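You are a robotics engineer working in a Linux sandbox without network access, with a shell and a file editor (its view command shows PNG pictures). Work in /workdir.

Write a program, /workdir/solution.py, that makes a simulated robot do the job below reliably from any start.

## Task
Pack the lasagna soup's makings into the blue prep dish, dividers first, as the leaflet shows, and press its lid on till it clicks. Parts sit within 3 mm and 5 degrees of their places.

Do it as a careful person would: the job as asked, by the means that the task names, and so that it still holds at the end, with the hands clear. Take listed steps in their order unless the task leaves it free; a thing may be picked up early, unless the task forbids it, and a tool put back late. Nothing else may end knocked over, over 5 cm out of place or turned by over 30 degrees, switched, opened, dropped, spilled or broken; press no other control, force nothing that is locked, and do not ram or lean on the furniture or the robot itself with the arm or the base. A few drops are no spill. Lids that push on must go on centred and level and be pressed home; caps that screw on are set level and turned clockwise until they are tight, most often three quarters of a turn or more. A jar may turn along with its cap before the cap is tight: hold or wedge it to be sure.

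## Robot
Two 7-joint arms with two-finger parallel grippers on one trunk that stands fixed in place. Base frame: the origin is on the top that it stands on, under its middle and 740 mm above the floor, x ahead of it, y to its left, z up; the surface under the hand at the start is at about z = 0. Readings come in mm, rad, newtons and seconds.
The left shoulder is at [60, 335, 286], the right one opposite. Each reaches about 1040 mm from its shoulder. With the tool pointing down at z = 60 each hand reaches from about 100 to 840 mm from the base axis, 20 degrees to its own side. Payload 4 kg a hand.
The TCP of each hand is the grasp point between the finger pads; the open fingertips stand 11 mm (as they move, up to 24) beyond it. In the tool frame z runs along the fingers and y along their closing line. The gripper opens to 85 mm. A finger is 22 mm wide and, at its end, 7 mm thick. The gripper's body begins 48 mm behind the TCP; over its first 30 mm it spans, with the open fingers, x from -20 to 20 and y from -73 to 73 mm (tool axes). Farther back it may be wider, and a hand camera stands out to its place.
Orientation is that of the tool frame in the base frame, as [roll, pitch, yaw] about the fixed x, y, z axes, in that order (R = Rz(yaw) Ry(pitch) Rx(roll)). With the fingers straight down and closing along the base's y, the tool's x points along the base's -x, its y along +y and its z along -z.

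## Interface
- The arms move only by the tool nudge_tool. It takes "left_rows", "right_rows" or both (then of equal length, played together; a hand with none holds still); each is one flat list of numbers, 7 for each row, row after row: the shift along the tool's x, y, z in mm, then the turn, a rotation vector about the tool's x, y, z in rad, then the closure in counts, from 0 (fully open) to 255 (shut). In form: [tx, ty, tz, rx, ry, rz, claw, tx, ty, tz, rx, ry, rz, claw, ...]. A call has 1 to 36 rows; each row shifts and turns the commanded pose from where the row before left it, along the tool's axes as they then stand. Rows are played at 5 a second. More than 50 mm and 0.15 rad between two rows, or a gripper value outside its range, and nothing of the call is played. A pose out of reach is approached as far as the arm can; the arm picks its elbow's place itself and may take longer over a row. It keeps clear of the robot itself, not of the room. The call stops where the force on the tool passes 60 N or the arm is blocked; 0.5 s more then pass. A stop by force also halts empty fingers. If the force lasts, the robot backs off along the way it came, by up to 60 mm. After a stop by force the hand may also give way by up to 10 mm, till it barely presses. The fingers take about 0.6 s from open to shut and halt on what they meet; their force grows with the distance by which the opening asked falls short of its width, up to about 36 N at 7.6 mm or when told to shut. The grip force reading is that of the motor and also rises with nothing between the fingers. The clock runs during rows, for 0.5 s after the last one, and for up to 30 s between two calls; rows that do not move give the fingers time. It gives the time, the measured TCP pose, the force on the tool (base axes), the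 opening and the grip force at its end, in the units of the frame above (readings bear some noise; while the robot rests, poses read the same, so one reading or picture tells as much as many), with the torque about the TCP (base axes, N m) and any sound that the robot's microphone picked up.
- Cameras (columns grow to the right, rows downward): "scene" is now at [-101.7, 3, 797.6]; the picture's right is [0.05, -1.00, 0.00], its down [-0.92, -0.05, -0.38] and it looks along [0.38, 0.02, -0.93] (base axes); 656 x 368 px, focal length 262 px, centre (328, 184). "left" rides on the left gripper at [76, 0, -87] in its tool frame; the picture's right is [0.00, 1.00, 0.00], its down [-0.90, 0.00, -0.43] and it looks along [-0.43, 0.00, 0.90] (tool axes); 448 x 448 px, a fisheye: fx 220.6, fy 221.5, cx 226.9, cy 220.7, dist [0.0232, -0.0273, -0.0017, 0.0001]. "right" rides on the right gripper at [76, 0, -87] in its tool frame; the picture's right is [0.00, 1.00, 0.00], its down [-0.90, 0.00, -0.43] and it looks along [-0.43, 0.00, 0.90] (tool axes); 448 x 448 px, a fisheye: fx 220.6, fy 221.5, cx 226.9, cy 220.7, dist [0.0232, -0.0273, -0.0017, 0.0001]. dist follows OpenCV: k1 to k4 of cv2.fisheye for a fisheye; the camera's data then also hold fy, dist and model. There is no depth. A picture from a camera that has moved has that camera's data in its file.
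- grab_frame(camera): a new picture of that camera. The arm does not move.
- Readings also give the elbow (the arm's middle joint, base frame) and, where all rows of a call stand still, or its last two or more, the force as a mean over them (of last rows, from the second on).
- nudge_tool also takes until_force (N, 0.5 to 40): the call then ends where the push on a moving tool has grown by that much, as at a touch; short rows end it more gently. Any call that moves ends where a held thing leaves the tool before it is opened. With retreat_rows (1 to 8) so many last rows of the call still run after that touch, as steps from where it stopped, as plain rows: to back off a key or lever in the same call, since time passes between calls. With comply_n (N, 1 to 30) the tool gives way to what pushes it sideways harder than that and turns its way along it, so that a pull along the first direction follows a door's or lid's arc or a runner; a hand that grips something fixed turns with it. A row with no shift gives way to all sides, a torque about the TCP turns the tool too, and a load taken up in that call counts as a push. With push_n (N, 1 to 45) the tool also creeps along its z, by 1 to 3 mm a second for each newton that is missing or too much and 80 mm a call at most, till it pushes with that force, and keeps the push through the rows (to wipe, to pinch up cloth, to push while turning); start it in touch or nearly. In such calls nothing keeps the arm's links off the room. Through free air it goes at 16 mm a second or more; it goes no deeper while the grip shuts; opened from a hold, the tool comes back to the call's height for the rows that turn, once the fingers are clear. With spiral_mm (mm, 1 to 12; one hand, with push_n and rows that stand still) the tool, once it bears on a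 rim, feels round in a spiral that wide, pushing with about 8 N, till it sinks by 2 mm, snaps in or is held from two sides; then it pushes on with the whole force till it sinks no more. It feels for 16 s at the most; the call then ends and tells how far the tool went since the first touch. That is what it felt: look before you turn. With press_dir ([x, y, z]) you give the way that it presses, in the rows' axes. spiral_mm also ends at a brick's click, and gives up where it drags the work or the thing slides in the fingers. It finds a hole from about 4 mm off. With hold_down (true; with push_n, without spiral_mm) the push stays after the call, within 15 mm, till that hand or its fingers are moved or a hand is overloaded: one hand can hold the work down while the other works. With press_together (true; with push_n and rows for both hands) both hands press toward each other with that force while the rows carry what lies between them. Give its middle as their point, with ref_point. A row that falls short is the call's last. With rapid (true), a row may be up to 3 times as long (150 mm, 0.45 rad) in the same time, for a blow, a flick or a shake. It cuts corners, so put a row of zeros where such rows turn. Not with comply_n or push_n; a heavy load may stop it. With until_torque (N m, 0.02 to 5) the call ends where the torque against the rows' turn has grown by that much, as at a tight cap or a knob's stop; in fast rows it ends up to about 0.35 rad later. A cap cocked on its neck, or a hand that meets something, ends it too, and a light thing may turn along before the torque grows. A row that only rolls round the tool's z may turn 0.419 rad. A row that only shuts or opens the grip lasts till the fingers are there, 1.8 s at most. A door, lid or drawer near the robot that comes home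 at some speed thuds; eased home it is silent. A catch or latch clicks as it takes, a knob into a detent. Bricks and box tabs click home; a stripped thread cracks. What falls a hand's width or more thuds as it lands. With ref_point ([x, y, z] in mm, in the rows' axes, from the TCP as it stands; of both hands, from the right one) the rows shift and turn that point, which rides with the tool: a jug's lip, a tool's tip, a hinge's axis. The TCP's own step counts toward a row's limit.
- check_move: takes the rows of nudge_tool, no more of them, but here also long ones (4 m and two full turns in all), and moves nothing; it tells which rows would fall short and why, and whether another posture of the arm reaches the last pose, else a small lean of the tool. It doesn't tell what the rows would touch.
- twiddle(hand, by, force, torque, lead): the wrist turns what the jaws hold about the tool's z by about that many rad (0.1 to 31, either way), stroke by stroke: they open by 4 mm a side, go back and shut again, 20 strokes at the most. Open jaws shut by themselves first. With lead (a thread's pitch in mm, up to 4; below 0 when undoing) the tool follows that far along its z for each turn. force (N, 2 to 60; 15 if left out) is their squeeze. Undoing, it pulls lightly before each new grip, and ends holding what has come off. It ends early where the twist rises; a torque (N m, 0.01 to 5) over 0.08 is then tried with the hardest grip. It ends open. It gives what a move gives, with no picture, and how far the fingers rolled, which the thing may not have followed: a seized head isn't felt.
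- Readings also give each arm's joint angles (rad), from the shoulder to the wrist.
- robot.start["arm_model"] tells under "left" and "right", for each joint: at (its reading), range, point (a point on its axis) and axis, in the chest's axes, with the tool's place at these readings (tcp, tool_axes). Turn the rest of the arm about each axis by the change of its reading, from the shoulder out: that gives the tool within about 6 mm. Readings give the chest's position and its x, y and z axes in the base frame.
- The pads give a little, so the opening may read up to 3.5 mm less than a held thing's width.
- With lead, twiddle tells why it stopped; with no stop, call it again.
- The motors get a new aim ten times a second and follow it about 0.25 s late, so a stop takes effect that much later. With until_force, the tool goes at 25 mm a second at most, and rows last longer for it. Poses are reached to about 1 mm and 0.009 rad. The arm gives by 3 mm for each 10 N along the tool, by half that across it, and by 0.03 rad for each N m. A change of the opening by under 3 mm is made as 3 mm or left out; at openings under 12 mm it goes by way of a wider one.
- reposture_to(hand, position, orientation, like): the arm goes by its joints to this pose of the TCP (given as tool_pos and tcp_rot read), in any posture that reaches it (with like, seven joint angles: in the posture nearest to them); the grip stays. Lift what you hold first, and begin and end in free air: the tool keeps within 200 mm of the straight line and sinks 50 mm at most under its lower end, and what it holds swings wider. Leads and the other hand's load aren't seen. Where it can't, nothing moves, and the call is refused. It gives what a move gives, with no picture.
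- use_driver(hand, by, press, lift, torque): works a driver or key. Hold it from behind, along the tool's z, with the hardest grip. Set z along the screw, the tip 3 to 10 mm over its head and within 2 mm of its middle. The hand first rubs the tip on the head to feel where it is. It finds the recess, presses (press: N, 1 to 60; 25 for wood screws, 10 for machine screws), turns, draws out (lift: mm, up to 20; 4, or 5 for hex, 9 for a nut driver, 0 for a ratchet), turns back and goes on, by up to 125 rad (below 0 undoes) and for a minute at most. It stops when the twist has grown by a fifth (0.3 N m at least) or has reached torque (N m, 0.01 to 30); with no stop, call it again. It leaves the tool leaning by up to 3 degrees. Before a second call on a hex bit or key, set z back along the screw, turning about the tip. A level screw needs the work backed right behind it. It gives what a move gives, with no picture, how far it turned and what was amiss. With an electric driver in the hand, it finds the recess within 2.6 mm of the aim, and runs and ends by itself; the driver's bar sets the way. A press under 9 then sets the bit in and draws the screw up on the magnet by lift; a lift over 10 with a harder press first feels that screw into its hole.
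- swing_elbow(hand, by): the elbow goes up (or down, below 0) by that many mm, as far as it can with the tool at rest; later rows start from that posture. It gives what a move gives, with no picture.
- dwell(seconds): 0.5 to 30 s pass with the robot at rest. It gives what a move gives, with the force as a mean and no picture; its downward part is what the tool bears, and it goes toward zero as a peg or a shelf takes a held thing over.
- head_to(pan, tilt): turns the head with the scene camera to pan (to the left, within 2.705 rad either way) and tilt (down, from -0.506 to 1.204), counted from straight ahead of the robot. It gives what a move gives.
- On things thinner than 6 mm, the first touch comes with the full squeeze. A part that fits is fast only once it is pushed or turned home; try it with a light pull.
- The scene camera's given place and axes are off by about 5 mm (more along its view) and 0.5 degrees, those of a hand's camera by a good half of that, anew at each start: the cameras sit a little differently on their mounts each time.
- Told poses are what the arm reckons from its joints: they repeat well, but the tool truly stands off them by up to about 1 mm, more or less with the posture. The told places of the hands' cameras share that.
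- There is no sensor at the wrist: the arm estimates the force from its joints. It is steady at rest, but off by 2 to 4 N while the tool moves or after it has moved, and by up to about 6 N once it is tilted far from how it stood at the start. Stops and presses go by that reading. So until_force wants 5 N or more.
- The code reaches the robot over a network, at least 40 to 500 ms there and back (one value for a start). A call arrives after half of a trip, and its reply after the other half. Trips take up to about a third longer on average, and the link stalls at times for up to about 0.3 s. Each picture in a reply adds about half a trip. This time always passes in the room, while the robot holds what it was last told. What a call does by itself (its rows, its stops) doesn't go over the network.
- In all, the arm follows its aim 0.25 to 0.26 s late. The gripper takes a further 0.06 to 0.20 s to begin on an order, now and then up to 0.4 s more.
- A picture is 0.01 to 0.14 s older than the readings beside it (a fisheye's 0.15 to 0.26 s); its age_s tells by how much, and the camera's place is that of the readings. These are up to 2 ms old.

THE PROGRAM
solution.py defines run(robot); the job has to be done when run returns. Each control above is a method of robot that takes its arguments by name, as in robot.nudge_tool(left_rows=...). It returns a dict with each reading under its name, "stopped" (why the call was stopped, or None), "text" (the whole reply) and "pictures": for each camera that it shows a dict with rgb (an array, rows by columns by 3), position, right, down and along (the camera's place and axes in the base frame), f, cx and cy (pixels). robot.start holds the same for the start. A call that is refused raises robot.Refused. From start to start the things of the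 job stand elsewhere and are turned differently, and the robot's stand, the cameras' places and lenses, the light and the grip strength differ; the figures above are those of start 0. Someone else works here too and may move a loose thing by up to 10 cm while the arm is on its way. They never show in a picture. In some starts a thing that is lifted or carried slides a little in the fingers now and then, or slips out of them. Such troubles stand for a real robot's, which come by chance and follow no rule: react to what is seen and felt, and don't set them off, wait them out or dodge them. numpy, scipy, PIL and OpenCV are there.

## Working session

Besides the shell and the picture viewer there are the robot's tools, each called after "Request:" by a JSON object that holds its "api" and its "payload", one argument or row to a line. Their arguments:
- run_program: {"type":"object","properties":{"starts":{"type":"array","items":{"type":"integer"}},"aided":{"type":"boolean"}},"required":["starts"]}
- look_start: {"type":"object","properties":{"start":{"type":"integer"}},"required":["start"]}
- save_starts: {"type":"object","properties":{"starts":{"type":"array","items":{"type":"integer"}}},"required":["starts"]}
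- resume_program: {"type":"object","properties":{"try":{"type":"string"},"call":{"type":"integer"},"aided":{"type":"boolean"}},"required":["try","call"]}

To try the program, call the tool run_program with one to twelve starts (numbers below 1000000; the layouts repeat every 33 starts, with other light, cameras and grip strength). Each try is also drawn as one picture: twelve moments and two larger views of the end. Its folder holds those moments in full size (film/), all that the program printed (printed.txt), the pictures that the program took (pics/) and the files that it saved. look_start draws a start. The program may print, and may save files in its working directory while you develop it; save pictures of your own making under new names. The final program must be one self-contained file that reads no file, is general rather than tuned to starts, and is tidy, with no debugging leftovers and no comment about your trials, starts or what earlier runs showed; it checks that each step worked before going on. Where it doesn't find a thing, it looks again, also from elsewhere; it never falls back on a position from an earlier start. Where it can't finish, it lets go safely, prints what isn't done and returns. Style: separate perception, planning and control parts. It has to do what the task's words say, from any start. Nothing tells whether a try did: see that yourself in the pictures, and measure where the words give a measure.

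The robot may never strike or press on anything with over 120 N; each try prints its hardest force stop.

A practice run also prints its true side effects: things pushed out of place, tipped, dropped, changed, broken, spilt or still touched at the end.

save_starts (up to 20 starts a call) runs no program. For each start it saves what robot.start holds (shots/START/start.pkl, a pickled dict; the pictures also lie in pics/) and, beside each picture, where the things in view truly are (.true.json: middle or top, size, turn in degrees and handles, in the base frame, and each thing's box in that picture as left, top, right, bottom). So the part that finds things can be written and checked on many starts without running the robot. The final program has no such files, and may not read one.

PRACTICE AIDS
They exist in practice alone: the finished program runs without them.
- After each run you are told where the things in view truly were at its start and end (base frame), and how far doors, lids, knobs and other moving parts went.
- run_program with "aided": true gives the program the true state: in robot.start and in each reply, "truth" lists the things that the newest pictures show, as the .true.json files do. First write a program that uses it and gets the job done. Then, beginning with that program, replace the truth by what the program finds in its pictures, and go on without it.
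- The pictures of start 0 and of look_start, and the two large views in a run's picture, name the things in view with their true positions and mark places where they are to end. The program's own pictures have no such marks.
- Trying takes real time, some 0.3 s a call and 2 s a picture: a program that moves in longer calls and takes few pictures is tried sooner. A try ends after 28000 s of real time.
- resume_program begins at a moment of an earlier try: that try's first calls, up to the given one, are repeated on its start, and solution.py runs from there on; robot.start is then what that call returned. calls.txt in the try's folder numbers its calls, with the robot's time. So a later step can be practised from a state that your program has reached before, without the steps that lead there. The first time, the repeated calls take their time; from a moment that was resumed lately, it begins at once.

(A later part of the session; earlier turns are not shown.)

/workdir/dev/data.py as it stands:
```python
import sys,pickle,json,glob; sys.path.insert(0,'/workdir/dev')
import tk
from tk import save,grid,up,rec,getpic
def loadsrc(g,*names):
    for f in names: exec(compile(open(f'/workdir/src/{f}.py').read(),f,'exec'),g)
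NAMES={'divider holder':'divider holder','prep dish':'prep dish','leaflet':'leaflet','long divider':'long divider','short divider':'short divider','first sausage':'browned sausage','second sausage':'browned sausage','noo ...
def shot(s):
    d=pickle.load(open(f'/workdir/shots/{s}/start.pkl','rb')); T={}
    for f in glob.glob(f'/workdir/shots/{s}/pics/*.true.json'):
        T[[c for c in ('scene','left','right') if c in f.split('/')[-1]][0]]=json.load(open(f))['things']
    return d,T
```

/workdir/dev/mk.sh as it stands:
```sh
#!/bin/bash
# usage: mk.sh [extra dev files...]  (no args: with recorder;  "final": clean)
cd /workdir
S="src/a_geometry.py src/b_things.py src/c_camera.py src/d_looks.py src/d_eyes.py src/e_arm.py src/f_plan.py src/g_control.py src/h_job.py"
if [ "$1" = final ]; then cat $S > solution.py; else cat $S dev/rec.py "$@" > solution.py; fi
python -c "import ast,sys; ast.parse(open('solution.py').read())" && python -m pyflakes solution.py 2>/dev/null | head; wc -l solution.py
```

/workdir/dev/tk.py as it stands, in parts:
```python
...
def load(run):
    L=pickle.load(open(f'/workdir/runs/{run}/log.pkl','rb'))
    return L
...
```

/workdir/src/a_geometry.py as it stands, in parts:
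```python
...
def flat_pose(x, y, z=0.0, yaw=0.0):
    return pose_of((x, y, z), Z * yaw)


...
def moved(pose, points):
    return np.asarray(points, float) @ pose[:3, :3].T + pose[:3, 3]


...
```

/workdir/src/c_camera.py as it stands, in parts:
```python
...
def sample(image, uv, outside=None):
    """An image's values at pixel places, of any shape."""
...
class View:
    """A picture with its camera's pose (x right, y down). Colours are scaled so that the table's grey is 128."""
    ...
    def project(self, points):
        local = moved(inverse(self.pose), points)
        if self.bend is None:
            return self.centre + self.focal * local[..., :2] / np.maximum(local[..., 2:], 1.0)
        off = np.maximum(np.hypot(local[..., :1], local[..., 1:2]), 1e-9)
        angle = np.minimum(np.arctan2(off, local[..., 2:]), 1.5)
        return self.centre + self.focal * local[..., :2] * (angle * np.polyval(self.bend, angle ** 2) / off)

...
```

View /tmp/m424.png

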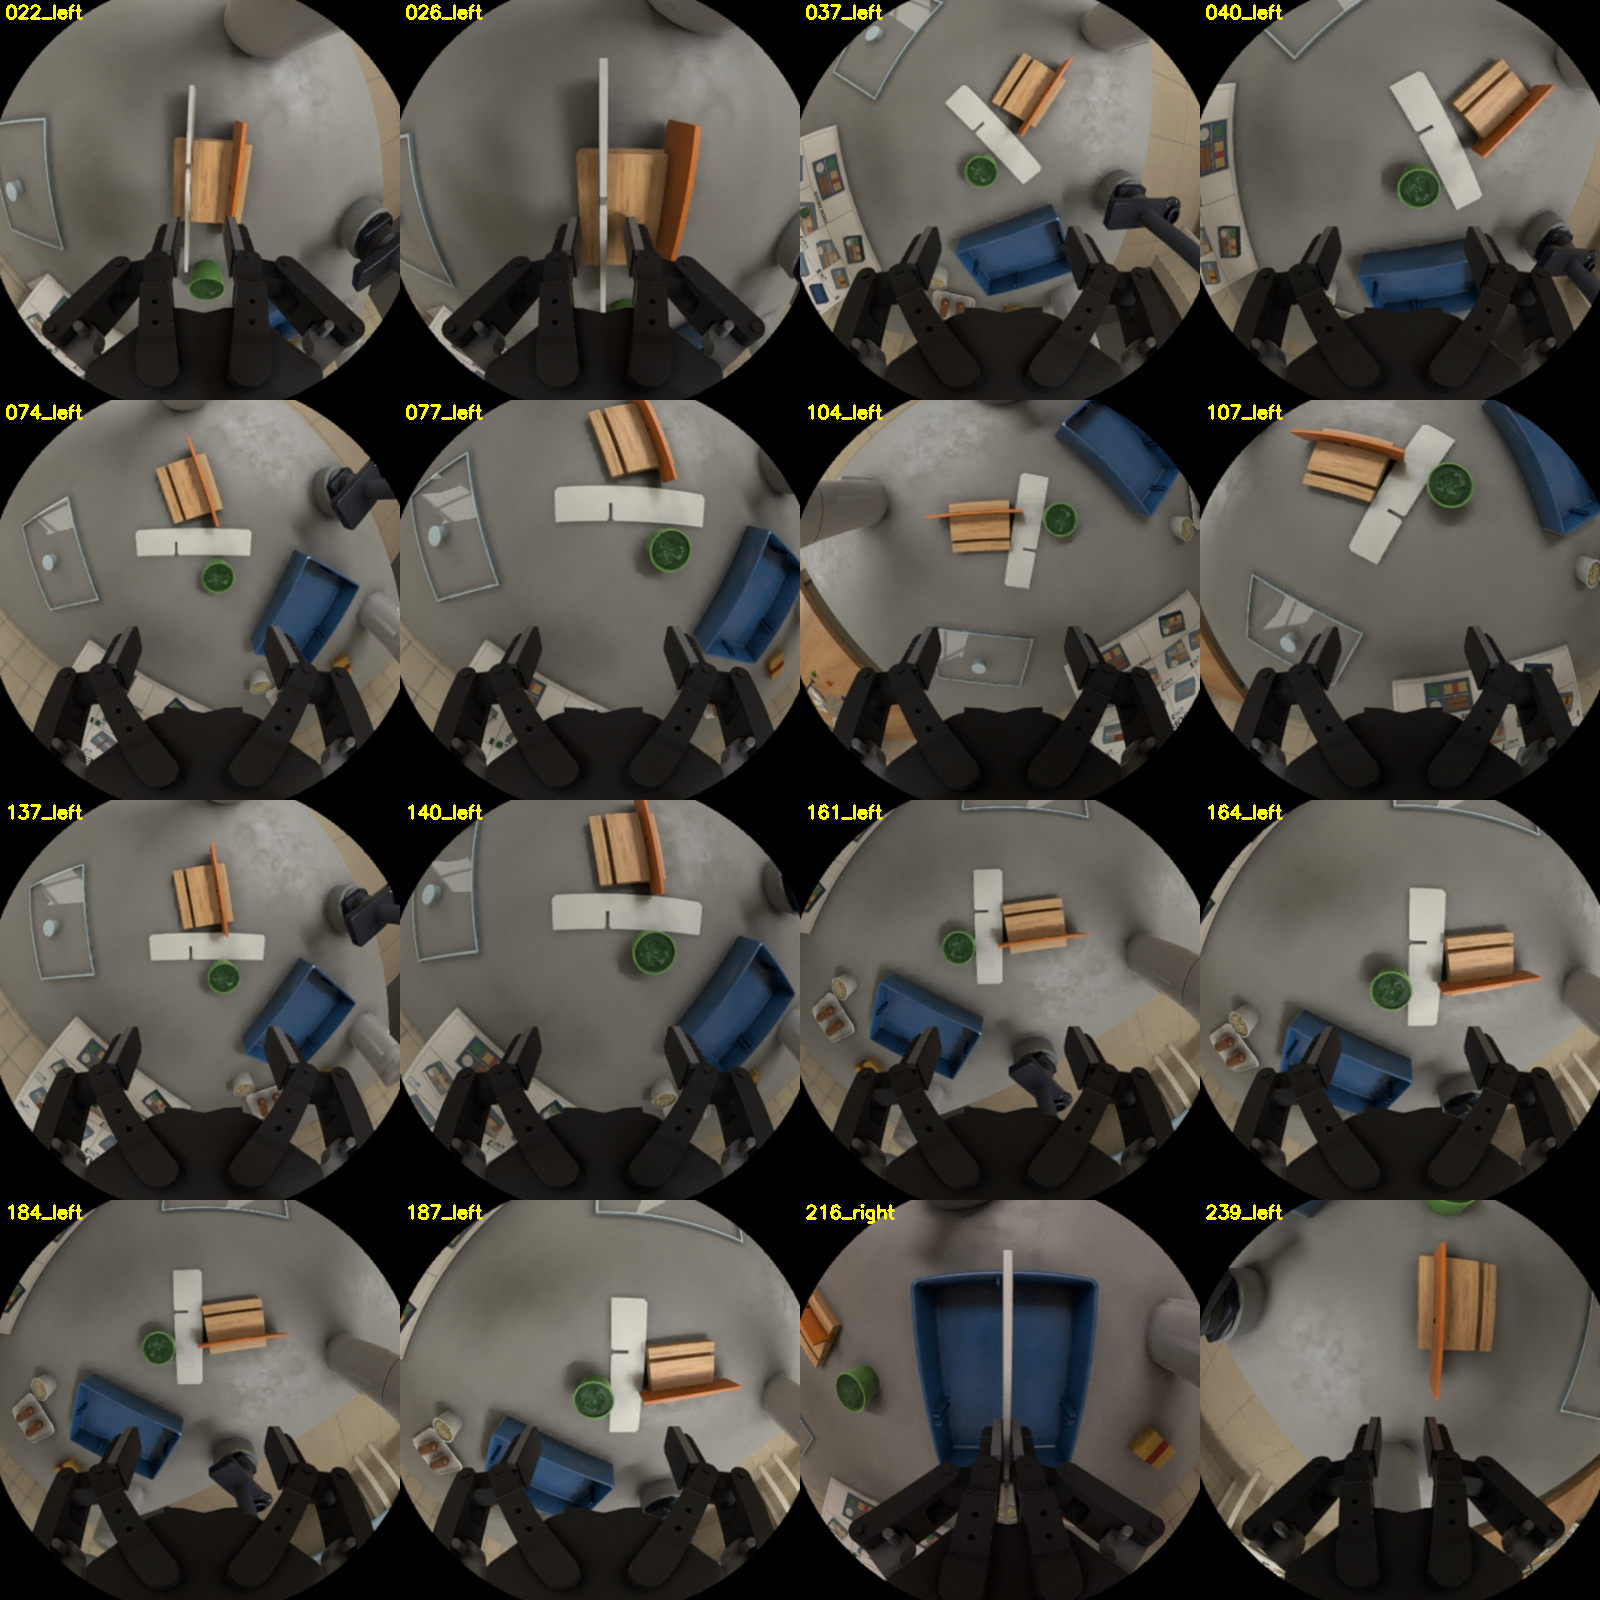

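```bash
cd /workdir; cat dev/rec.py; sed -n 1,60p dev/slips.py; cp solution.py /tmp/final_052.py; dev/mk.sh
```

```text
# ---------------- development recorder
import pickle,time,traceback
np.set_printoptions(precision=2,suppress=True,linewidth=170)
NAMES={'divider holder':'divider holder','prep dish':'prep dish','leaflet':'leaflet','long divider':'long divider','short divider':'short divider','first sausage':'browned sausage','second sausage':'browned sausage','noodle bundle':'lasagna noodle bundle','onion tub':'onion tub','spinach tub':'spinach tub','lid':'dish lid'}
class Rec:
    def __init__(s,robot): s._r=robot; s.start=robot.start; s.Refused=robot.Refused; s.calls=[]; s.events=[]; s.truth=robot.start.get('truth',[]); s.pics=[]; s.all={}; s.job=None
    def __getattr__(s,n):
        f=getattr(s._r,n)
        def g(**kw):
            try: r=f(**kw)
            except s.Refused as e: print('   refused',n,str(e)[:100]); s.calls.append((n,kw,{'refused':str(e)})); raise
            if 'truth' in r: s.truth=r['truth']
            s.calls.append((n,kw,{k:v for k,v in r.items() if k not in('pictures','text')}))
            if r.get('heard') and r['heard']!='snap': print('   heard',r['heard'],'call',len(s.calls))
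            for k in r:
                if 'out of reach' in k or 'fall short' in k: print('  ',k,str(r[k])[:160])
            if n=='grab_frame':
                p=dict(r['pictures'][kw['camera']]); p['png']=cv2.imencode('.png',p.pop('rgb'))[1]
                J=s.job
                s.pics.append(dict(camera=kw['camera'],pic=p,truth=r.get('truth'),call=len(s.calls),readings={k:v for k,v in J.body.readings.items() if k not in('pictures','text','truth','arm_model')},
                    kit={t.name:(None if t.pose is None else t.pose.copy(),t.packed) for t in J.kit.things},load=None if J.load is None else (J.load.part.name,J.load.hand,J.load.grip.copy())))
            return r
        return g
    def dump(s):
        pickle.dump(dict(start=s.start,calls=s.calls,pics=s.pics,events=s.events),open('rec.pkl','wb'))
def true_poses(truth,thing):
    return [(flat_pose(t['centre'][0],t['centre'][1],t['centre'][2]-thing.size[2]/2,np.radians(t['yaw'])),t) for t in truth or [] if t['name']==NAMES[thing.name]]
_run=run
_init=Job.__init__
def run(robot):
    global REC
    REC=Rec(robot)
    def init(self,r): REC.job=self; _init(self,r)
    Job.__init__=init
    t0=time.process_time()
    try: _run(REC)
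    except Exception: print(traceback.format_exc()[-500:])
    finally:
        verdict(); print('cpu',round(time.process_time()-t0),'pics',len(REC.pics)); REC.dump()
def _log(name):
    f=getattr(Eyes,name)
    def g(self,thing,view,*a,**k):
        r=f(self,thing,view,*a,**k)
        REC.events.append(dict(kind=name,name=getattr(thing,'name',None),pic=len(REC.pics)-1,nv=len(view) if isinstance(view,list) else 1,state={t.name:(None if t.pose is None else t.pose.copy(),t.packed,t.lost,t.sided) for t in self.kit.things},args=[x for x in a if isinstance(x,np.ndarray)],result=r,pose=None if getattr(thing,'pose',None) is None else thing.pose.copy()))
        if r is None or r is False: print('   eyes',name,getattr(thing,'name',''),'->',r,'pic',len(REC.pics)-1)
        return r
    setattr(Eyes,name,g)
for _n in('search','follow','orient','measure','measure_in_dish','measure_grip','locate'): _log(_n)
def verdict():
    T=REC.truth; kit=Kit(); D=true_poses(T,kit.dish)
    if not D: return
    out=[]
    for t in (*kit.parts,kit.lid):
        tr=true_poses(T,t)
        if not tr: out.append(t.shape+' ?'); continue
        q,x=min(((inverse(D[0][0]@t.place)@q,x) for q,x in tr),key=lambda a:np.linalg.norm(a[0][:3,3]))
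        out.append(f"{t.shape[:4]}({q[0,3]:.1f},{q[1,3]:.1f},{x['foot_top_z'][0]-t.place[2,3]:.0f}|{np.degrees(wrap(yaw_of(q),t.period)) if t.period else 0:.0f},{x['tilt']})")
    print('TRUE',*out)
def _say(name,fmt):
    f=getattr(Job,name)
    def g(self,*a,**k):
        print('  >',name,fmt(self,*a,**k),'call',len(REC.calls)); return f(self,*a,**k)
    setattr(Job,name,g)
def where(J,t):
    c=(t.pose@t.middle)[:3,3]; tr=true_poses(REC.truth,t); s=f"{t.name} at {c.round()} tilt {np.degrees(tilt_of(t.pose)):.0f}"
    if tr: x=min((x for _,x in tr),key=lambda x:np.linalg.norm(x['centre']-c)); s+=f" (true {(x['centre']-c).round()} tilt {x['tilt']})"
    d=J.kit.in_dish(t); return s+('' if d is None else f' in dish {d.round()}')
_say('rescue',where); _say('drag',lambda J,t,target,w=0:f"{t.name} by {(inverse(target)@t.pose@t.middle)[:2,3].round(1)} yaw {np.degrees(wrap(yaw_of(inverse(target)@t.pose),np.pi)):.0f} wall {w:.0f}")
_say('square',lambda J:J.load.part.name); _say('hand_over',lambda J:f'{lean_of(J.load.grip):.1f}')
_rest=Job.find
def _find(self,t):
    _rest(self,t); print('  > found',where(self,t),'pic',len(REC.pics)-1)
Job.find=_find
from pv import *
from s13 import runs
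for pre in sys.argv[1:]:
  for run in runs(pre):
    R=rec(run); C=R['calls']; held={}
    for i,(n,kw,r) in enumerate(C):
        if 'left_tool_pos' not in r: continue
        for h in HANDS:
            g=r[h+'_finger_gap']
            if n=='nudge_tool' and h+'_rows' in kw:
                ask=(255-kw[h+'_rows'][-1])/3
                if h in held and ask>held[h][0]+1: held.pop(h)
                if h not in held and g>ask+1.5 and ask<55 and len(kw[h+'_rows'])==14 and not any(kw[h+'_rows'][:6]): held[h]=(ask,g,i,r[h+'_tool_pos'],r['time_s']); continue
            if h in held and (g<max(held[h][0]+1.2,held[h][1]-5) or 'left the tool' in str(r['stopped'])):
                ask,g0,i0,p0,t0=held.pop(h)
                pic=[p for p in R['pics'] if p['call']>i][:1]
                nm={0:'div/lid',21:'sausage',44:'noodle',50:'tub'}.get(round(ask),'?')
                print(run,nm,f'gap {g0:.1f}->{g:.1f}',n,'call',i+1,f'(+{i-i0}, {r["time_s"]-t0:.1f}s)','from',np.round(p0),'at',np.round(r[h+'_tool_pos']),str(r['stopped'])[:30],r.get('heard'))
2348 solution.py
```

Request:
{"api": "run_program", "payload": {
  "starts": [424],
  "aided": true
}}

```text
start 424: the program ran to its end; ended at 600 s after 355 calls; force stops 0; side effects: none; picture: runs/053_start424/film.png
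truly, at the start (base frame, mm): prep dish middle [215.0, 143.0, 29.0], turned 23.0 degrees; long divider middle [224.0, -199.0, 30.0], turned -121.0 degrees; short divider middle [183.0, -174.0, 30.0], turned -121.0 degrees; browned sausage middle [383.0, 407.0, 19.0], turned -103.0 degrees; browned sausage middle [432.0, 393.0, 19.0], turned -108.0 degrees; lasagna noodle bundle middle [226.0, 444.0, 13.0], turned 82.0 degrees; onion tub middle [416.0, 236.0, 21.0], turned -12.0 degrees; spinach tub middle [278.0, -51.0, 21.0], turned 86.0 degrees; dish lid middle [491.0, -337.0, 17.0], turned -127.0 degrees; leaflet middle [711.0, 45.0, 133.0], turned -89.0 degrees; oblong plate middle [408.0, 400.0, 6.0], turned -106.0 degrees; divider holder middle [204.0, -187.0, 10.0], turned -121.0 degrees
truly, at the end (base frame, mm): prep dish middle [216.0, 143.0, 29.0], turned 23.0 degrees; long divider middle [216.0, 143.0, 30.0], turned 23.0 degrees; short divider middle [244.0, 156.0, 30.0], turned 113.0 degrees; browned sausage middle [159.0, 179.0, 20.0], turned -157.0 degrees; browned sausage middle [173.0, 148.0, 20.0], turned -157.0 degrees; lasagna noodle bundle middle [196.0, 94.0, 19.0], turned 23.0 degrees; onion tub middle [263.0, 205.0, 27.0], turned -134.0 degrees; spinach tub middle [294.0, 135.0, 27.0], turned 125.0 degrees; dish lid middle [216.0, 143.0, 67.0], turned 23.0 degrees; oblong plate middle [408.0, 400.0, 6.0], turned -106.0 degrees; divider holder middle [203.0, -187.0, 10.0], turned -121.0 degrees
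short divider: it is not in the fingers
  > found short divider at [ 209. -197.   21.] tilt 90 (true [ 0. -0.  1.] tilt 90) pic 12
  > rescue short divider at [ 209. -197.   21.] tilt 90 (true [ 0. -0.  1.] tilt 90) call 63
  > hand_over 1.6 call 69
  > rescue first sausage at [368. 400.  19.] tilt 0 (true [15.  7.  0.] tilt 0) call 94
  > drag first sausage by [-0.2  2. ] yaw 1 wall 0 call 136
  > rescue second sausage at [431. 393.  19.] tilt 0 (true [1. 0. 0.] tilt 0) call 147
onion tub: it is not in the fingers
  > found onion tub at [371. 175.  25.] tilt 83 (true [-0.  0.  0.] tilt 83) pic 39
  > rescue onion tub at [371. 175.  25.] tilt 83 (true [-0.  0.  0.] tilt 83) call 239
  > found onion tub at [457.  42.  21.] tilt 0 (true [2. 0. 0.] tilt 0) pic 43
   eyes measure lid -> None pic 56
All is packed and the lid is on.
TRUE long(0.0,0.0,0|0,0) shor(1.0,-0.9,0|0,1) saus(-0.4,1.4,0|0,0) saus(0.4,-0.6,0|0,0) nood(0.4,0.7,0|0,0) onio(-0.9,0.1,0|0,0) spin(0.6,-0.4,0|0,0) lid(0.0,0.0,0|0,0)
cpu 43 pics 62
```

```bash
cd /workdir; cat src/d_eyes.py; cat dev/pv.py | head -40; cat runs/052_start424/pics/022_left.json
```

```text
# ======================================================================================================
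# Perception: finding and measuring the things
# ======================================================================================================

MOUNT = pose_of((76.3, 0, -87.3), -Y * 0.445) @ flat_pose(0, 0, 0, np.pi / 2)  # a hand's camera in the tool frame


def pad_outline(gap):
    """The edges of the finger pads that a hand's camera sees, in the tool frame."""
    side, tip = gap / 2, fingertip(gap)
    lines = np.array([((11, 1.2, -34), (11, 1.2, -3)), ((11, 7.5, -12), (11, 7.5, -34)), ((9, 0, 0), (-8, 0, 0)),
                      ((-11, 0, -4), (-11, 0, -33)), ((11, 6.5, -37.5), (11, 2.5, -37.5))]) + [0, side, tip]
    pieces = [resample(line, 1.0, False) for line in (*lines, *lines[:, ::-1] * [1, -1, 1])]
    return [Stroke(*map(np.vstack, zip(*pieces)), darkness, 0.12)]


def measure_mount(picture, gap):
    """Where a hand's camera really sits on its tool, going by the fingers in its picture."""
    view = View(picture, tool_pose((300, 0, 300)) @ MOUNT)
    pads = inverse(MOUNT)

    def outline(_):
        return [replace(stroke, points=moved(pads, stroke.points), directions=stroke.directions @ pads[:3, :3].T)
                for stroke in pad_outline(gap)]
    fit = fit_outline([view], outline, view.pose, (2, 2, 3, 0.003, 0.003, 0.003), (14, 10, 6, 3, 2, 2))
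    return MOUNT @ inverse(fit.pose) @ view.pose if fit.support > 0.4 else MOUNT


LIKELY = {"leaflet": 0.5, "dish": 0.4, "holder": 0.62, "long": 0.45, "short": 0.5, "sausage": 0.5,
          "noodles": 0.5, "onion": 0.58, "spinach": 0.5, "lid": 0.4}  # the least score of a pattern that is there
SUPPORTED = 0.6  # the least share of an outline that lies on edges where the thing is there
GLIMPSED = 0.45  # the same in the dish's shade, behind the lid or in a hand
LID_EDGES = [block(229, 4, SKIRT, y=y) for y in (-82.5, 82.5)] + [block(4, 169, SKIRT, x=x) for x in (-112.5, 112.5)]


def around(pose, reach):
    return pose[:2, 3] + np.array([[-reach], [reach]])


def remoteness(pose):
    """How unlikely it is that a thing of the job stands so far out, where other furniture may begin."""
    return max(np.linalg.norm(pose[:2, 3] - TABLE.mean(0)) - 580, 0) / 500


def dip(profile, places, at):
    """How far a profile lies under its surroundings near a place."""
    lows = ndimage.uniform_filter1d(profile, 3)[np.abs(places - at) <= 3.5]
    sides = [np.median(profile[np.abs(places - at - way * 9) <= 4]) for way in (-1, 1)]
    return min(sides) - lows.min()


class Eyes:
    """Takes pictures and keeps the poses of the things up to date."""

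    def __init__(self, body, kit, pictures):
        self.body, self.kit = body, kit
        self.mounts = {hand: measure_mount(pictures[hand], body.gap(hand)) for hand in HANDS}
        self.first_views = [self.view(camera, pictures[camera]) for camera in ("scene", *HANDS)]

    def look(self, camera):
        return self.view(camera, self.body.picture(camera))

    def view(self, camera, picture):
        parts = list(TRUNK[:1] if camera == "scene" else TRUNK)
        for hand, arm in self.body.arms.items():
            tool, joints = self.body.tool(hand), arm.forward(self.body.posture(hand))[1][0]
            parts += [arm.pedestal, *(Rod(*link) for link in links(joints)[:2 if hand == camera else 3])]
            if hand == camera:
                parts += [solid.at(tool) for solid in gripper_solids(min(self.body.gap(hand), OPEN))]
            else:
                parts += [Rod(joints[6], moved(tool, -70 * Z), 50),
                          Solid(box_points((-25, 105), (-70, 70), (-170, -20))).at(tool)]
        if camera == "scene":
            return View(picture, None, parts)
        return View(picture, self.body.tool(camera) @ self.mounts[camera], parts, self.body.tool(camera))

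    def blockers(self, thing, load=None):
        """The bodies that may hide a thing. The leaflet's print looks like the things: it spoils what is before it."""
        kit, bodies = self.kit, []
        for near in kit.known([thing, kit.holder, kit.lid, load and load.part]):
            if near is kit.leaflet:
                grown = moved(near.pose, near.corners[:, None] + circle(15, 0, 4))
                bodies.append(Backdrop(Solid(grown.reshape(-1, 3))))
            elif thing is not kit.dish if near.packed else near.shape != thing.shape:
                bodies += near.bodies()
        if load and load.part is not thing:
            held = self.body.tool(load.hand) @ inverse(load.grip)
            bodies += [solid.at(held) for solid in (LID_EDGES if load.part is kit.lid else load.part.solids)]
        return bodies

    def backdrops(self, part):
        """What a part may be mistaken for: its twin and the leaflet."""
        twins = [near for near in self.kit.known([part]) if near.shape == part.shape]
        return [Backdrop(body) for twin in twins for body in twin.bodies()] \
            + [body for body in self.blockers(part) if isinstance(body, Backdrop)]

    def candidates(self, thing, view, area, load=None, height=None):
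        """(score, pose) for the places in an area at which a thing seems to stand, the likeliest first."""
        step = 8 if thing is self.kit.leaflet else 4 if np.ptp(area, axis=0).max() > 400 else 2.5
        period = FULL_TURN if thing.shape == "short" else HALF_TURN if thing is self.kit.dish else thing.period
        count = max(int(period * max(thing.size) / step / 3.2), 1)
        turns = [flat_pose(0, 0, thing.rest if height is None else height, period * k / count) for k in range(count)]
        return scan([view], PATTERNS[thing.shape], turns, area, step, [view.covered(self.blockers(thing, load), 0.0)])

    def fit(self, thing, view, guess, blockers=(), loose=4.0, float_by=1.5, outlines=OUTLINES):
        """The thing's outline, fitted level and at about the height of the guess."""
        turn = 3 * loose / max(thing.size) if thing.period else 0
        reach = np.clip(1.2 * view.pixels(loose), 3, 10)
        starts = [guess @ pose_of(X * along) for along in ((0, -5, 5) if thing.is_divider and loose > 3 else [0])]
        spread = (loose, loose, 0.3 if thing.is_divider else float_by, 0, 0, turn)
        fits = [fit_outline([view], outlines[thing.shape], start, spread, (reach, reach * 0.7, 3, 2), blockers)
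                for start in starts]
        fit = max(fits, key=lambda fit: fit.support)
        return replace(fit, pose=at_height(fit.pose, guess[2, 3])) if abs(fit.pose[2, 3] - guess[2, 3]) < 2.5 else fit

    def fit_leaflet(self, views, view, guess):
        """The leaflet's pose by the edges of its page. The hands' cameras, being nearer, have the last word."""
        rough = self.fit(self.kit.leaflet, view, guess, (), 25.0, 0.02).pose
        fit = fit_outline([near for near in views if near.tool is not None], OUTLINES["leaflet"], rough,
                          (25, 25, 0.02, 0, 0, 0.1), (14, 10, 7, 4, 3, 2))
        return fit.pose if fit.support > SUPPORTED else rough

    def search(self, things, views):
        """Look for things all over the table; tells whether all were found."""
        kit, found = self.kit, []
        for thing in things:
            taken = [twin.pose for twin in kit.twins(thing) if twin in found]
            options = [(score * (1 if view is views[0] else 0.9) - remoteness(pose), pose, view) for view in views
                       for score, pose in self.candidates(thing, view, TABLE)
                       if score > LIKELY[thing.shape] and all(apart(pose, place)[0] > 30 for place in taken)]
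            if options:
                _, pose, view = max(options, key=lambda option: option[0])
                kit.note(thing, self.fit_leaflet(views, view, pose) if thing is kit.leaflet else pose)
                found.append(thing)
        return len(found) == len(things)

    def follow(self, thing, view, load=None):
        """Measure a thing anew, near where it was seen; tells whether it is there."""
        blockers, last = self.blockers(thing, load), thing.pose
        if thing is self.kit.dish:
            fits = [self.fit(thing, view, last, blockers)]
            if fits[0].support < 0.93:
                fits += [self.fit(thing, view, pose, blockers, 8)
                         for score, pose in self.candidates(thing, view, around(last, 130), load)[:2] if score > 0.2]
            fits = sorted([fit for fit in fits if fit.seen > 0.15], key=lambda fit: -fit.support)
        else:
            fits = [self.fit(thing, view, pose, blockers)
                    for score, pose in self.candidates(thing, view, around(last, 130), load)
                    if score > LIKELY[thing.shape]]
            fits = [fit if fit.support > SUPPORTED else self.fit(thing, view, fit.pose, blockers) for fit in fits]
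            fits.sort(key=lambda fit: apart(fit.pose, last)[0])
        least = GLIMPSED if load and load.part is self.kit.lid else SUPPORTED
        poses = [fit.pose for fit in fits if fit.support > least]
        if not poses and thing is not self.kit.dish:  # glare may have spoilt its colours or a part of its edges
            fit = self.fit(thing, view, last, blockers, 3.0)
            poses = [fit.pose] if fit.support * fit.seen > GLIMPSED and apart(fit.pose, last)[0] < 4 else []
        if not poses:
            return False
        self.kit.note(thing, poses[0])
        for twin in self.kit.twins(thing):
            others = [pose for pose in (*poses, twin.pose, last)
                      if pose is not None and apart(pose, thing.pose)[0] > 24]
            twin.pose = others[0] if others else None
        return True

    def orient(self, thing, view):
        """Settle which way round a thing stands, where that matters; tells whether the picture shows it."""
        if thing.period != FULL_TURN or thing.sided and thing is self.kit.dish:
            return True
        evidence = self.ribs(view, thing.pose) / 0.3 if thing is self.kit.dish else self.notch(view, thing.pose) / 0.12
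        if abs(evidence) > 1:
            thing.pose, thing.sided = thing.pose @ flat_pose(0, 0, 0, np.pi * (evidence < 0)), True
        return abs(evidence) > 1

    def measure(self, thing, view, guess):
        """The pose of a thing that is expected at `guess`, or None."""
        fit = self.fit(thing, view, guess, self.blockers(thing), 3.0)
        return fit.pose if fit.support > SUPPORTED else None

    def measure_in_dish(self, part, view):
        """The pose of a part that lies flat at or near its place, or None."""
        goal, blockers = self.kit.goal(part), self.blockers(part)
        starts = [goal]
        if not part.is_divider:
            others = self.candidates(part, view, around(goal, 45), height=goal[2, 3])[:2]
            starts += [pose for score, pose in others if score > 0.25] + [goal @ pose_of(Y * y) for y in (-3.5, 3.5)]
        fits = [self.fit(part, view, start, blockers, 3.0, 0.02, IN_DISH_OUTLINES) for start in starts]
        fit = max(fits, key=lambda fit: fit.support + 0.05 * (fit is fits[0]))
        bias = self.kit.dish.pose[:3, 0] * IN_DISH_BIAS.get(part.shape, 0.0)
        return shifted(fit.pose, -bias) if fit.support > GLIMPSED and fit.seen > 0.15 else None

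    def loose_candidates(self, part, views, area, step, attitudes, lifts):
        """(score, pose) for a part in each attitude, its lowest point at one of the lifts; the likeliest first."""
        hidden = [view.covered(self.backdrops(part), 0.0) for view in views]
        count, options = int(FULL_TURN * max(part.size) / step / 3.2), []
        for attitude in attitudes:
            attitude = attitude @ inverse(part.middle)
            attitude = shifted(attitude, -Z * moved(attitude, part.corners)[:, 2].min())
            turns = [flat_pose(0, 0, lift, FULL_TURN * k / count) for lift in lifts for k in range(count)]
            peaks = scan(views, loose_pattern(part, attitude), turns, area, step, hidden)
            options += [(score, pose @ attitude) for score, pose in peaks]
        return sorted(options, key=lambda option: -option[0])

    def suspects(self, part, view):
        """Places on the table at which a part may be, the likeliest first."""
        options = [(score / LIKELY[part.shape], pose) for score, pose in self.candidates(part, view, TABLE)] \
            + [(score / 0.35, pose @ part.middle) for score, pose in
               self.loose_candidates(part, [view], TABLE, 6, ATTITUDES[part.shape][:3], [6.0])]
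        options.sort(key=lambda option: remoteness(option[1]) - option[0])
        return [at_height(pose, 0) for score, pose in options if score > 0.8]

    def locate(self, part, views, spot):
        """(merit, pose) for a part that lies anyhow near a spot, going by views from several sides; or None."""
        area, kit = around(spot, 50), self.kit
        fallen = self.loose_candidates(part, views, area, 4, ATTITUDES[part.shape], LIFTS)[:8]
        upright = [option for view in views for option in self.candidates(part, view, area)[:1]]
        guesses = [pose for score, pose in fallen if score > 0.15] \
            + [pose for score, pose in upright if score > LIKELY[part.shape]] \
            + [kit.goal(part)] * bool(apart(kit.goal(part), spot)[0] < 100)
        fits = [self.fit_freely(part, views, guess) for guess in guesses]
        if part.period == ROUND and fits:  # its pattern tells little about the way that it points
            middle = np.median([(fit.pose @ part.middle)[:3, 3] for fit in fits], 0)
            fits += [self.fit_freely(part, views, pose_of(middle, Z * yaw) @ attitude @ inverse(part.middle))
                     for attitude in attitudes([0], (0.7, 1.46, 2.3)) for yaw in np.arange(10) * FULL_TURN / 10]
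        options = [(fit.support * min(fit.seen + 0.5, 1), fit.pose) for fit in fits if kit.overlap(part, fit.pose) < 8]
        merit, pose = max(options, key=lambda option: option[0], default=(0.0, None))
        if merit < GLIMPSED:
            return None
        return merit, self.notch_side(part, views, pose) if part.is_divider else part.righted(pose)

    def fit_freely(self, part, views, guess):
        holder = self.kit.holder.bodies() if self.kit.holder.pose is not None else []
        turn = np.array([0.0 if part.shape == "sausage" else 0.3, 0.2, 0.15 if part.period else 0.0])
        return fit_outline(views, LOOSE_OUTLINES[part.shape], guess, (6, 6, 6, *turn), (10, 8, 6, 4, 3, 2, 2),
                           self.blockers(part) + self.backdrops(part) + holder, part.middle[:3, 3])

    def notch_side(self, divider, views, pose):
        """Of the four ways round for a divider's outline, the one that has its notch where the pictures show it."""
        notches = {"long": (CROSSING, (32, 37, 42), whiteness), "short": (0.0, (6, 11, 16), warmth)}
        along, heights, cue = notches[divider.shape]
        points = box_points((along - 9, along, along + 9), [0], heights)

        def evidence(way):
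            shown = np.array([cue(sample(view.rgb, view.project(moved(way, points)))).reshape(3, -1).mean(1)
                              for view in views])
            return (np.minimum(shown[:, 0], shown[:, 2]) - shown[:, 1]).mean() + 6 * way[2, 2]
        return max((divider.spun(pose, np.pi * axis) for axis in (0 * X, X, Y, Z)), key=evidence)

    def measure_grip(self, part, view, grip):
        """The tool's pose in the frame of the part that it holds, or None. The part may have slid between the pads."""
        guess, pivot, knob = view.tool @ inverse(grip), grip[:3, 3], part is self.kit.lid
        backdrops = self.backdrops(part)

        def fit(start, spread, reaches):
            return fit_outline([view], OUTLINES[part.shape], start, spread, reaches, backdrops, pivot)
        best = fit(guess, (2, 0.7, 0.1, 0, 0, 0.03 if knob else 0.005), (6, 4, 2, 2))
        if best.support < 0.93 and not part.is_divider:
            starts = [guess @ pose_of(pivot - Z * drop, (0, pitch, yaw)) @ pose_of(-pivot) for drop in (0, 4)
                      for pitch in (0, -0.08, 0.08, -0.2, 0.2) for yaw in ((0, -0.06, 0.06) if knob else [0])]
            spread = (2, 0.7, 3, 0.02 * knob, 0.08, 0.05 if knob else 0.005)
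            slid = max((fit(start, spread, (8, 5, 3, 2, 2)) for start in starts), key=lambda fit: fit.support)
            best = slid if slid.support > best.support + 0.1 else best
        return inverse(best.pose) @ view.tool if best.support > GLIMPSED else None

    def ribs(self, view, pose):
        """How much more the side walls' ribs show at +x than at -x of the dish."""
        places, evidence = np.arange(-50, 50.1, 0.5), np.zeros(2)
        for side in (-1, 1):
            points = moved(pose, box_points(places, [side * 71.5], np.linspace(18, 44, 7))).reshape(len(places), -1, 3)
            seen = view.sees(points.reshape(-1, 3), self.blockers(self.kit.dish)).reshape(len(places), -1)
            light = brightness(sample(view.rgb, view.project(points)))
            detail = np.abs(np.median(ndimage.gaussian_filter1d(light, 2.5, axis=0, order=2), axis=1))
            spots = [np.abs(places - way * CROSSING) < 8 for way in (1, -1)]
            if all(seen[spot].mean() > 0.8 for spot in spots):
                evidence += [detail[spot].mean() for spot in spots]
        return np.log((evidence[0] + 1e-4) / (evidence[1] + 1e-4))

    def notch(self, view, pose):
        """How much more a notch shows at +x than at -x of a divider's top."""
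        places = np.arange(-50, 50.1, 0.5)
        points = moved(pose, box_points(places, (-0.7, 0, 0.7), [48]))
        profile = brightness(sample(view.rgb, view.project(points))).reshape(-1, 3).mean(1)
        return dip(profile, places, CROSSING) - dip(profile, places, -CROSSING)
from data import *
import time
loadsrc(globals(),'a_geometry','b_things','c_camera','d_looks','e_arm')
np.set_printoptions(precision=2,suppress=True,linewidth=200)
a=0.445; M0=np.eye(4); M0[:3,:3]=np.column_stack([[0,1,0],[-np.cos(a),0,-np.sin(a)],[-np.sin(a),0,np.cos(a)]]); M0[:3,3]=[76.3,0,-87.3]
RUNS=['018_start0','018_start8']+[f'024_start{s}' for s in range(100,106)]
def toolof(r,h): return pose_of(r[h+'_tool_pos'],Rotation.from_euler('xyz',r[h+'_tcp_rot']).as_rotvec())
def armsof(st):
    chest=pose_of(st['chest position'],rotvec_of(np.array(st['chest axes']).T)); return {h:Arm(st['arm_model'][h],chest) for h in HANDS}
def parts(arms,r,cam):
    out=list(TRUNK[:1])+([] if cam=='scene' else TRUNK[1:])
    for h in HANDS:
        t,j,_=arms[h].forward(np.array(r[h+'_joint angles'])); out+=[arms[h].pedestal]
        if h==cam: out+=[s.at(toolof(r,h)) for s in gripper_solids(r[h+'_finger_gap'])]
        else: out+=[Rod(*l) for l in links(j[0])]+[Rod(j[0,6],t[0,:3,3],50)]
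    return out
def truths(T,thing):
    return [(flat_pose(t['centre'][0],t['centre'][1],t['centre'][2]-thing.size[2]/2,np.radians(t['yaw'])),t) for t in T or [] if t['name']==NAMES[thing.name]]
loadsrc(globals(),'d_eyes')
_M={}
def mounts(run):
    R=rec(run)
    if run not in _M: _M[run]={h:measure_mount(R['start']['pictures'][h],R['start'][h+'_finger_gap']) for h in HANDS},armsof(R['start'])
    return _M[run]
def getview(run,i):
    R=rec(run); p=R['pics'][i]; h=p['camera']; r=p['readings']; mo,arms=mounts(run)
    if h=='scene': return View(getpic(p),None,parts(arms,r,h))
    T=toolof(r,h); return View(getpic(p),T@mo[h],parts(arms,r,h),T)
def overlay(v,outline,pose,bl=(),f=4,reach=2,crop=True,gain=1.):
    im=up(255*(v.rgb*gain/255).clip(0,1)**.8,f).clip(0,255).astype(np.uint8).copy(); U=[]
    for st in outline(moved(inverse(pose),v.eye)):
        ok=v.sees(moved(pose,st.points),bl)
        if not ok.any(): continue
        st=kept(st,ok); fo,n,w=find_edges(v,pose,st,reach); uv=v.project(moved(pose,st.points)); U.append(uv)
        for a,b,k in zip(uv,fo,w):
            cv2.circle(im,tuple(np.int32((a+.5)*f-.5)),1,(255,0,0),-1)
            if k>0: cv2.circle(im,tuple(np.int32((b+.5)*f-.5)),1,(0,255,0),-1)
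    if crop and U:
        U=np.vstack(U); lo=np.maximum((U.min(0)-8)*f,0).astype(int); hi=((U.max(0)+8)*f).astype(int); im=im[lo[1]:hi[1],lo[0]:hi[0]]
    return im
{"position": [172.9, -263.9, 222.1], "right": [-0.8862, 0.4633, -0.0004], "down": [0.419, 0.8019, 0.4259], "along": [0.1977, 0.3773, -0.9048], "f": 220.6, "cx": 226.9, "cy": 220.7, "fy": 221.5, "dist": [0.0232, -0.0273, -0.0017, 0.0001], "model": "fisheye", "age_s": 0.182}
```

```bash
cd /workdir; cat > /tmp/h424.py <<'E'
import sys,json,glob,cv2,numpy as np
sys.path.insert(0,'/workdir')
g={}; exec(open('/tmp/final_052.py').read(),g); globals().update(g)
d='runs/052_start424/pics/'
tiles=[]
for n in '000_scene 006_scene 022_left 037_left 074_left 104_left 137_left 161_left 184_left 239_left'.split():
    p=json.load(open(d+n+'.json')); p['rgb']=cv2.imread(d+n+'.png')[...,::-1].copy()
    v=View(p,None,[])
    xs,ys=np.arange(420,80,-1.),np.arange(20,-320,-1.)
    P=np.dstack(np.meshgrid(xs,ys,20.,indexing='ij'))
    im=sample(p['rgb'][...,::-1].copy(),v.project(P)).copy()
    for c,col in (((204,-187,-121),(0,255,0)),((239,-161,-118),(0,0,255))):
        q=moved(flat_pose(c[0],c[1],0,np.radians(c[2])),[(50,42,0),(-50,42,0),(-50,-42,0),(50,-42,0)])
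        cv2.polylines(im,[np.int32(np.column_stack([20-q[:,1],420-q[:,0]]))],True,col,1)
    cv2.putText(im,n,(5,18),0,0.6,(0,255,255),2); tiles.append(im)
cv2.imwrite('/tmp/h424.png',np.vstack([np.hstack(tiles[:5]),np.hstack(tiles[5:])]))
E
python /tmp/h424.py
```

```text
(no output)
```

View /tmp/h424.png

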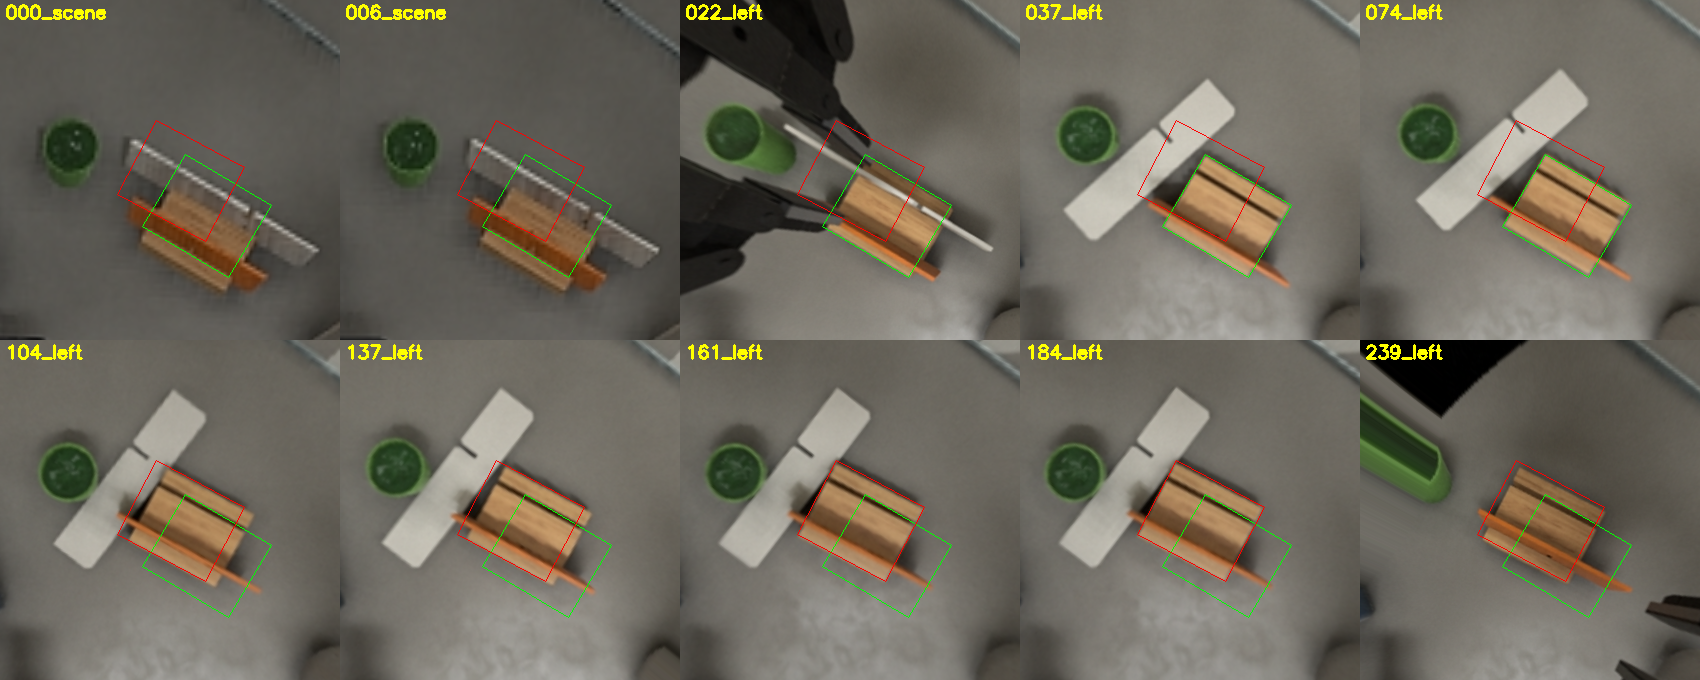

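Request:
{"api": "resume_program", "payload": {
  "try": "052_start424",
  "call": 25,
  "aided": true
}}

```text
start 424: the program ran to its end; ended at 51 s after 0 calls; force stops 0; side effects: none; picture: runs/054_start424/film.png
truly, at the start (base frame, mm): prep dish middle [215.0, 143.0, 29.0], turned 23.0 degrees; long divider middle [224.0, -199.0, 30.0], turned -121.0 degrees; short divider middle [183.0, -174.0, 30.0], turned -121.0 degrees; browned sausage middle [383.0, 407.0, 19.0], turned -103.0 degrees; browned sausage middle [432.0, 393.0, 19.0], turned -108.0 degrees; lasagna noodle bundle middle [226.0, 444.0, 13.0], turned 82.0 degrees; onion tub middle [416.0, 236.0, 21.0], turned -12.0 degrees; spinach tub middle [278.0, -51.0, 21.0], turned 86.0 degrees; dish lid middle [491.0, -337.0, 17.0], turned -127.0 degrees; leaflet middle [711.0, 45.0, 133.0], turned -89.0 degrees; oblong plate middle [408.0, 400.0, 6.0], turned -106.0 degrees; divider holder middle [204.0, -187.0, 10.0], turned -121.0 degrees
truly, at the end (base frame, mm): prep dish middle [215.0, 143.0, 29.0], turned 23.0 degrees; long divider middle [260.0, -107.0, 2.0], turned -48.0 degrees; short divider middle [182.0, -176.0, 30.0], turned -120.0 degrees; browned sausage middle [383.0, 407.0, 19.0], turned -103.0 degrees; browned sausage middle [432.0, 393.0, 19.0], turned -108.0 degrees; lasagna noodle bundle middle [226.0, 444.0, 13.0], turned 82.0 degrees; onion tub middle [416.0, 236.0, 21.0], turned -12.0 degrees; spinach tub middle [283.0, -50.0, 21.0], turned 85.0 degrees; dish lid middle [491.0, -337.0, 17.0], turned -127.0 degrees; divider holder middle [204.0, -187.0, 10.0], turned -121.0 degrees
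e 2308, in init
    def init(self,r): REC.job=self; _init(self,r)
                                    ~~~~~^^^^^^^^
  File "solution.py", line 1787, in __init__
    self.eyes = Eyes(self.body, self.kit, robot.start["pictures"])
                ~~~~^^^^^^^^^^^^^^^^^^^^^^^^^^^^^^^^^^^^^^^^^^^^^^
  File "solution.py", line 923, in __init__
    self.mounts = {hand: measure_mount(pictures[hand], body.gap(hand)) for hand in HANDS}
                                       ~~~~~~~~^^^^^^
KeyError: 'left'

TRUE long(-56.3,-247.7,-6|-71,90) shor(-280.7,185.0,0|-53,0) saus(295.8,123.4,-1|54,0) saus(295.8,155.4,-1|54,0) nood(165.7,310.8,-6|59,0) onio(130.3,86.6,-6|0,0) spin(-174.7,-60.4,-6|0,0) lid(66.5,-549.7,-50|30,0)
cpu 0 pics 0
```

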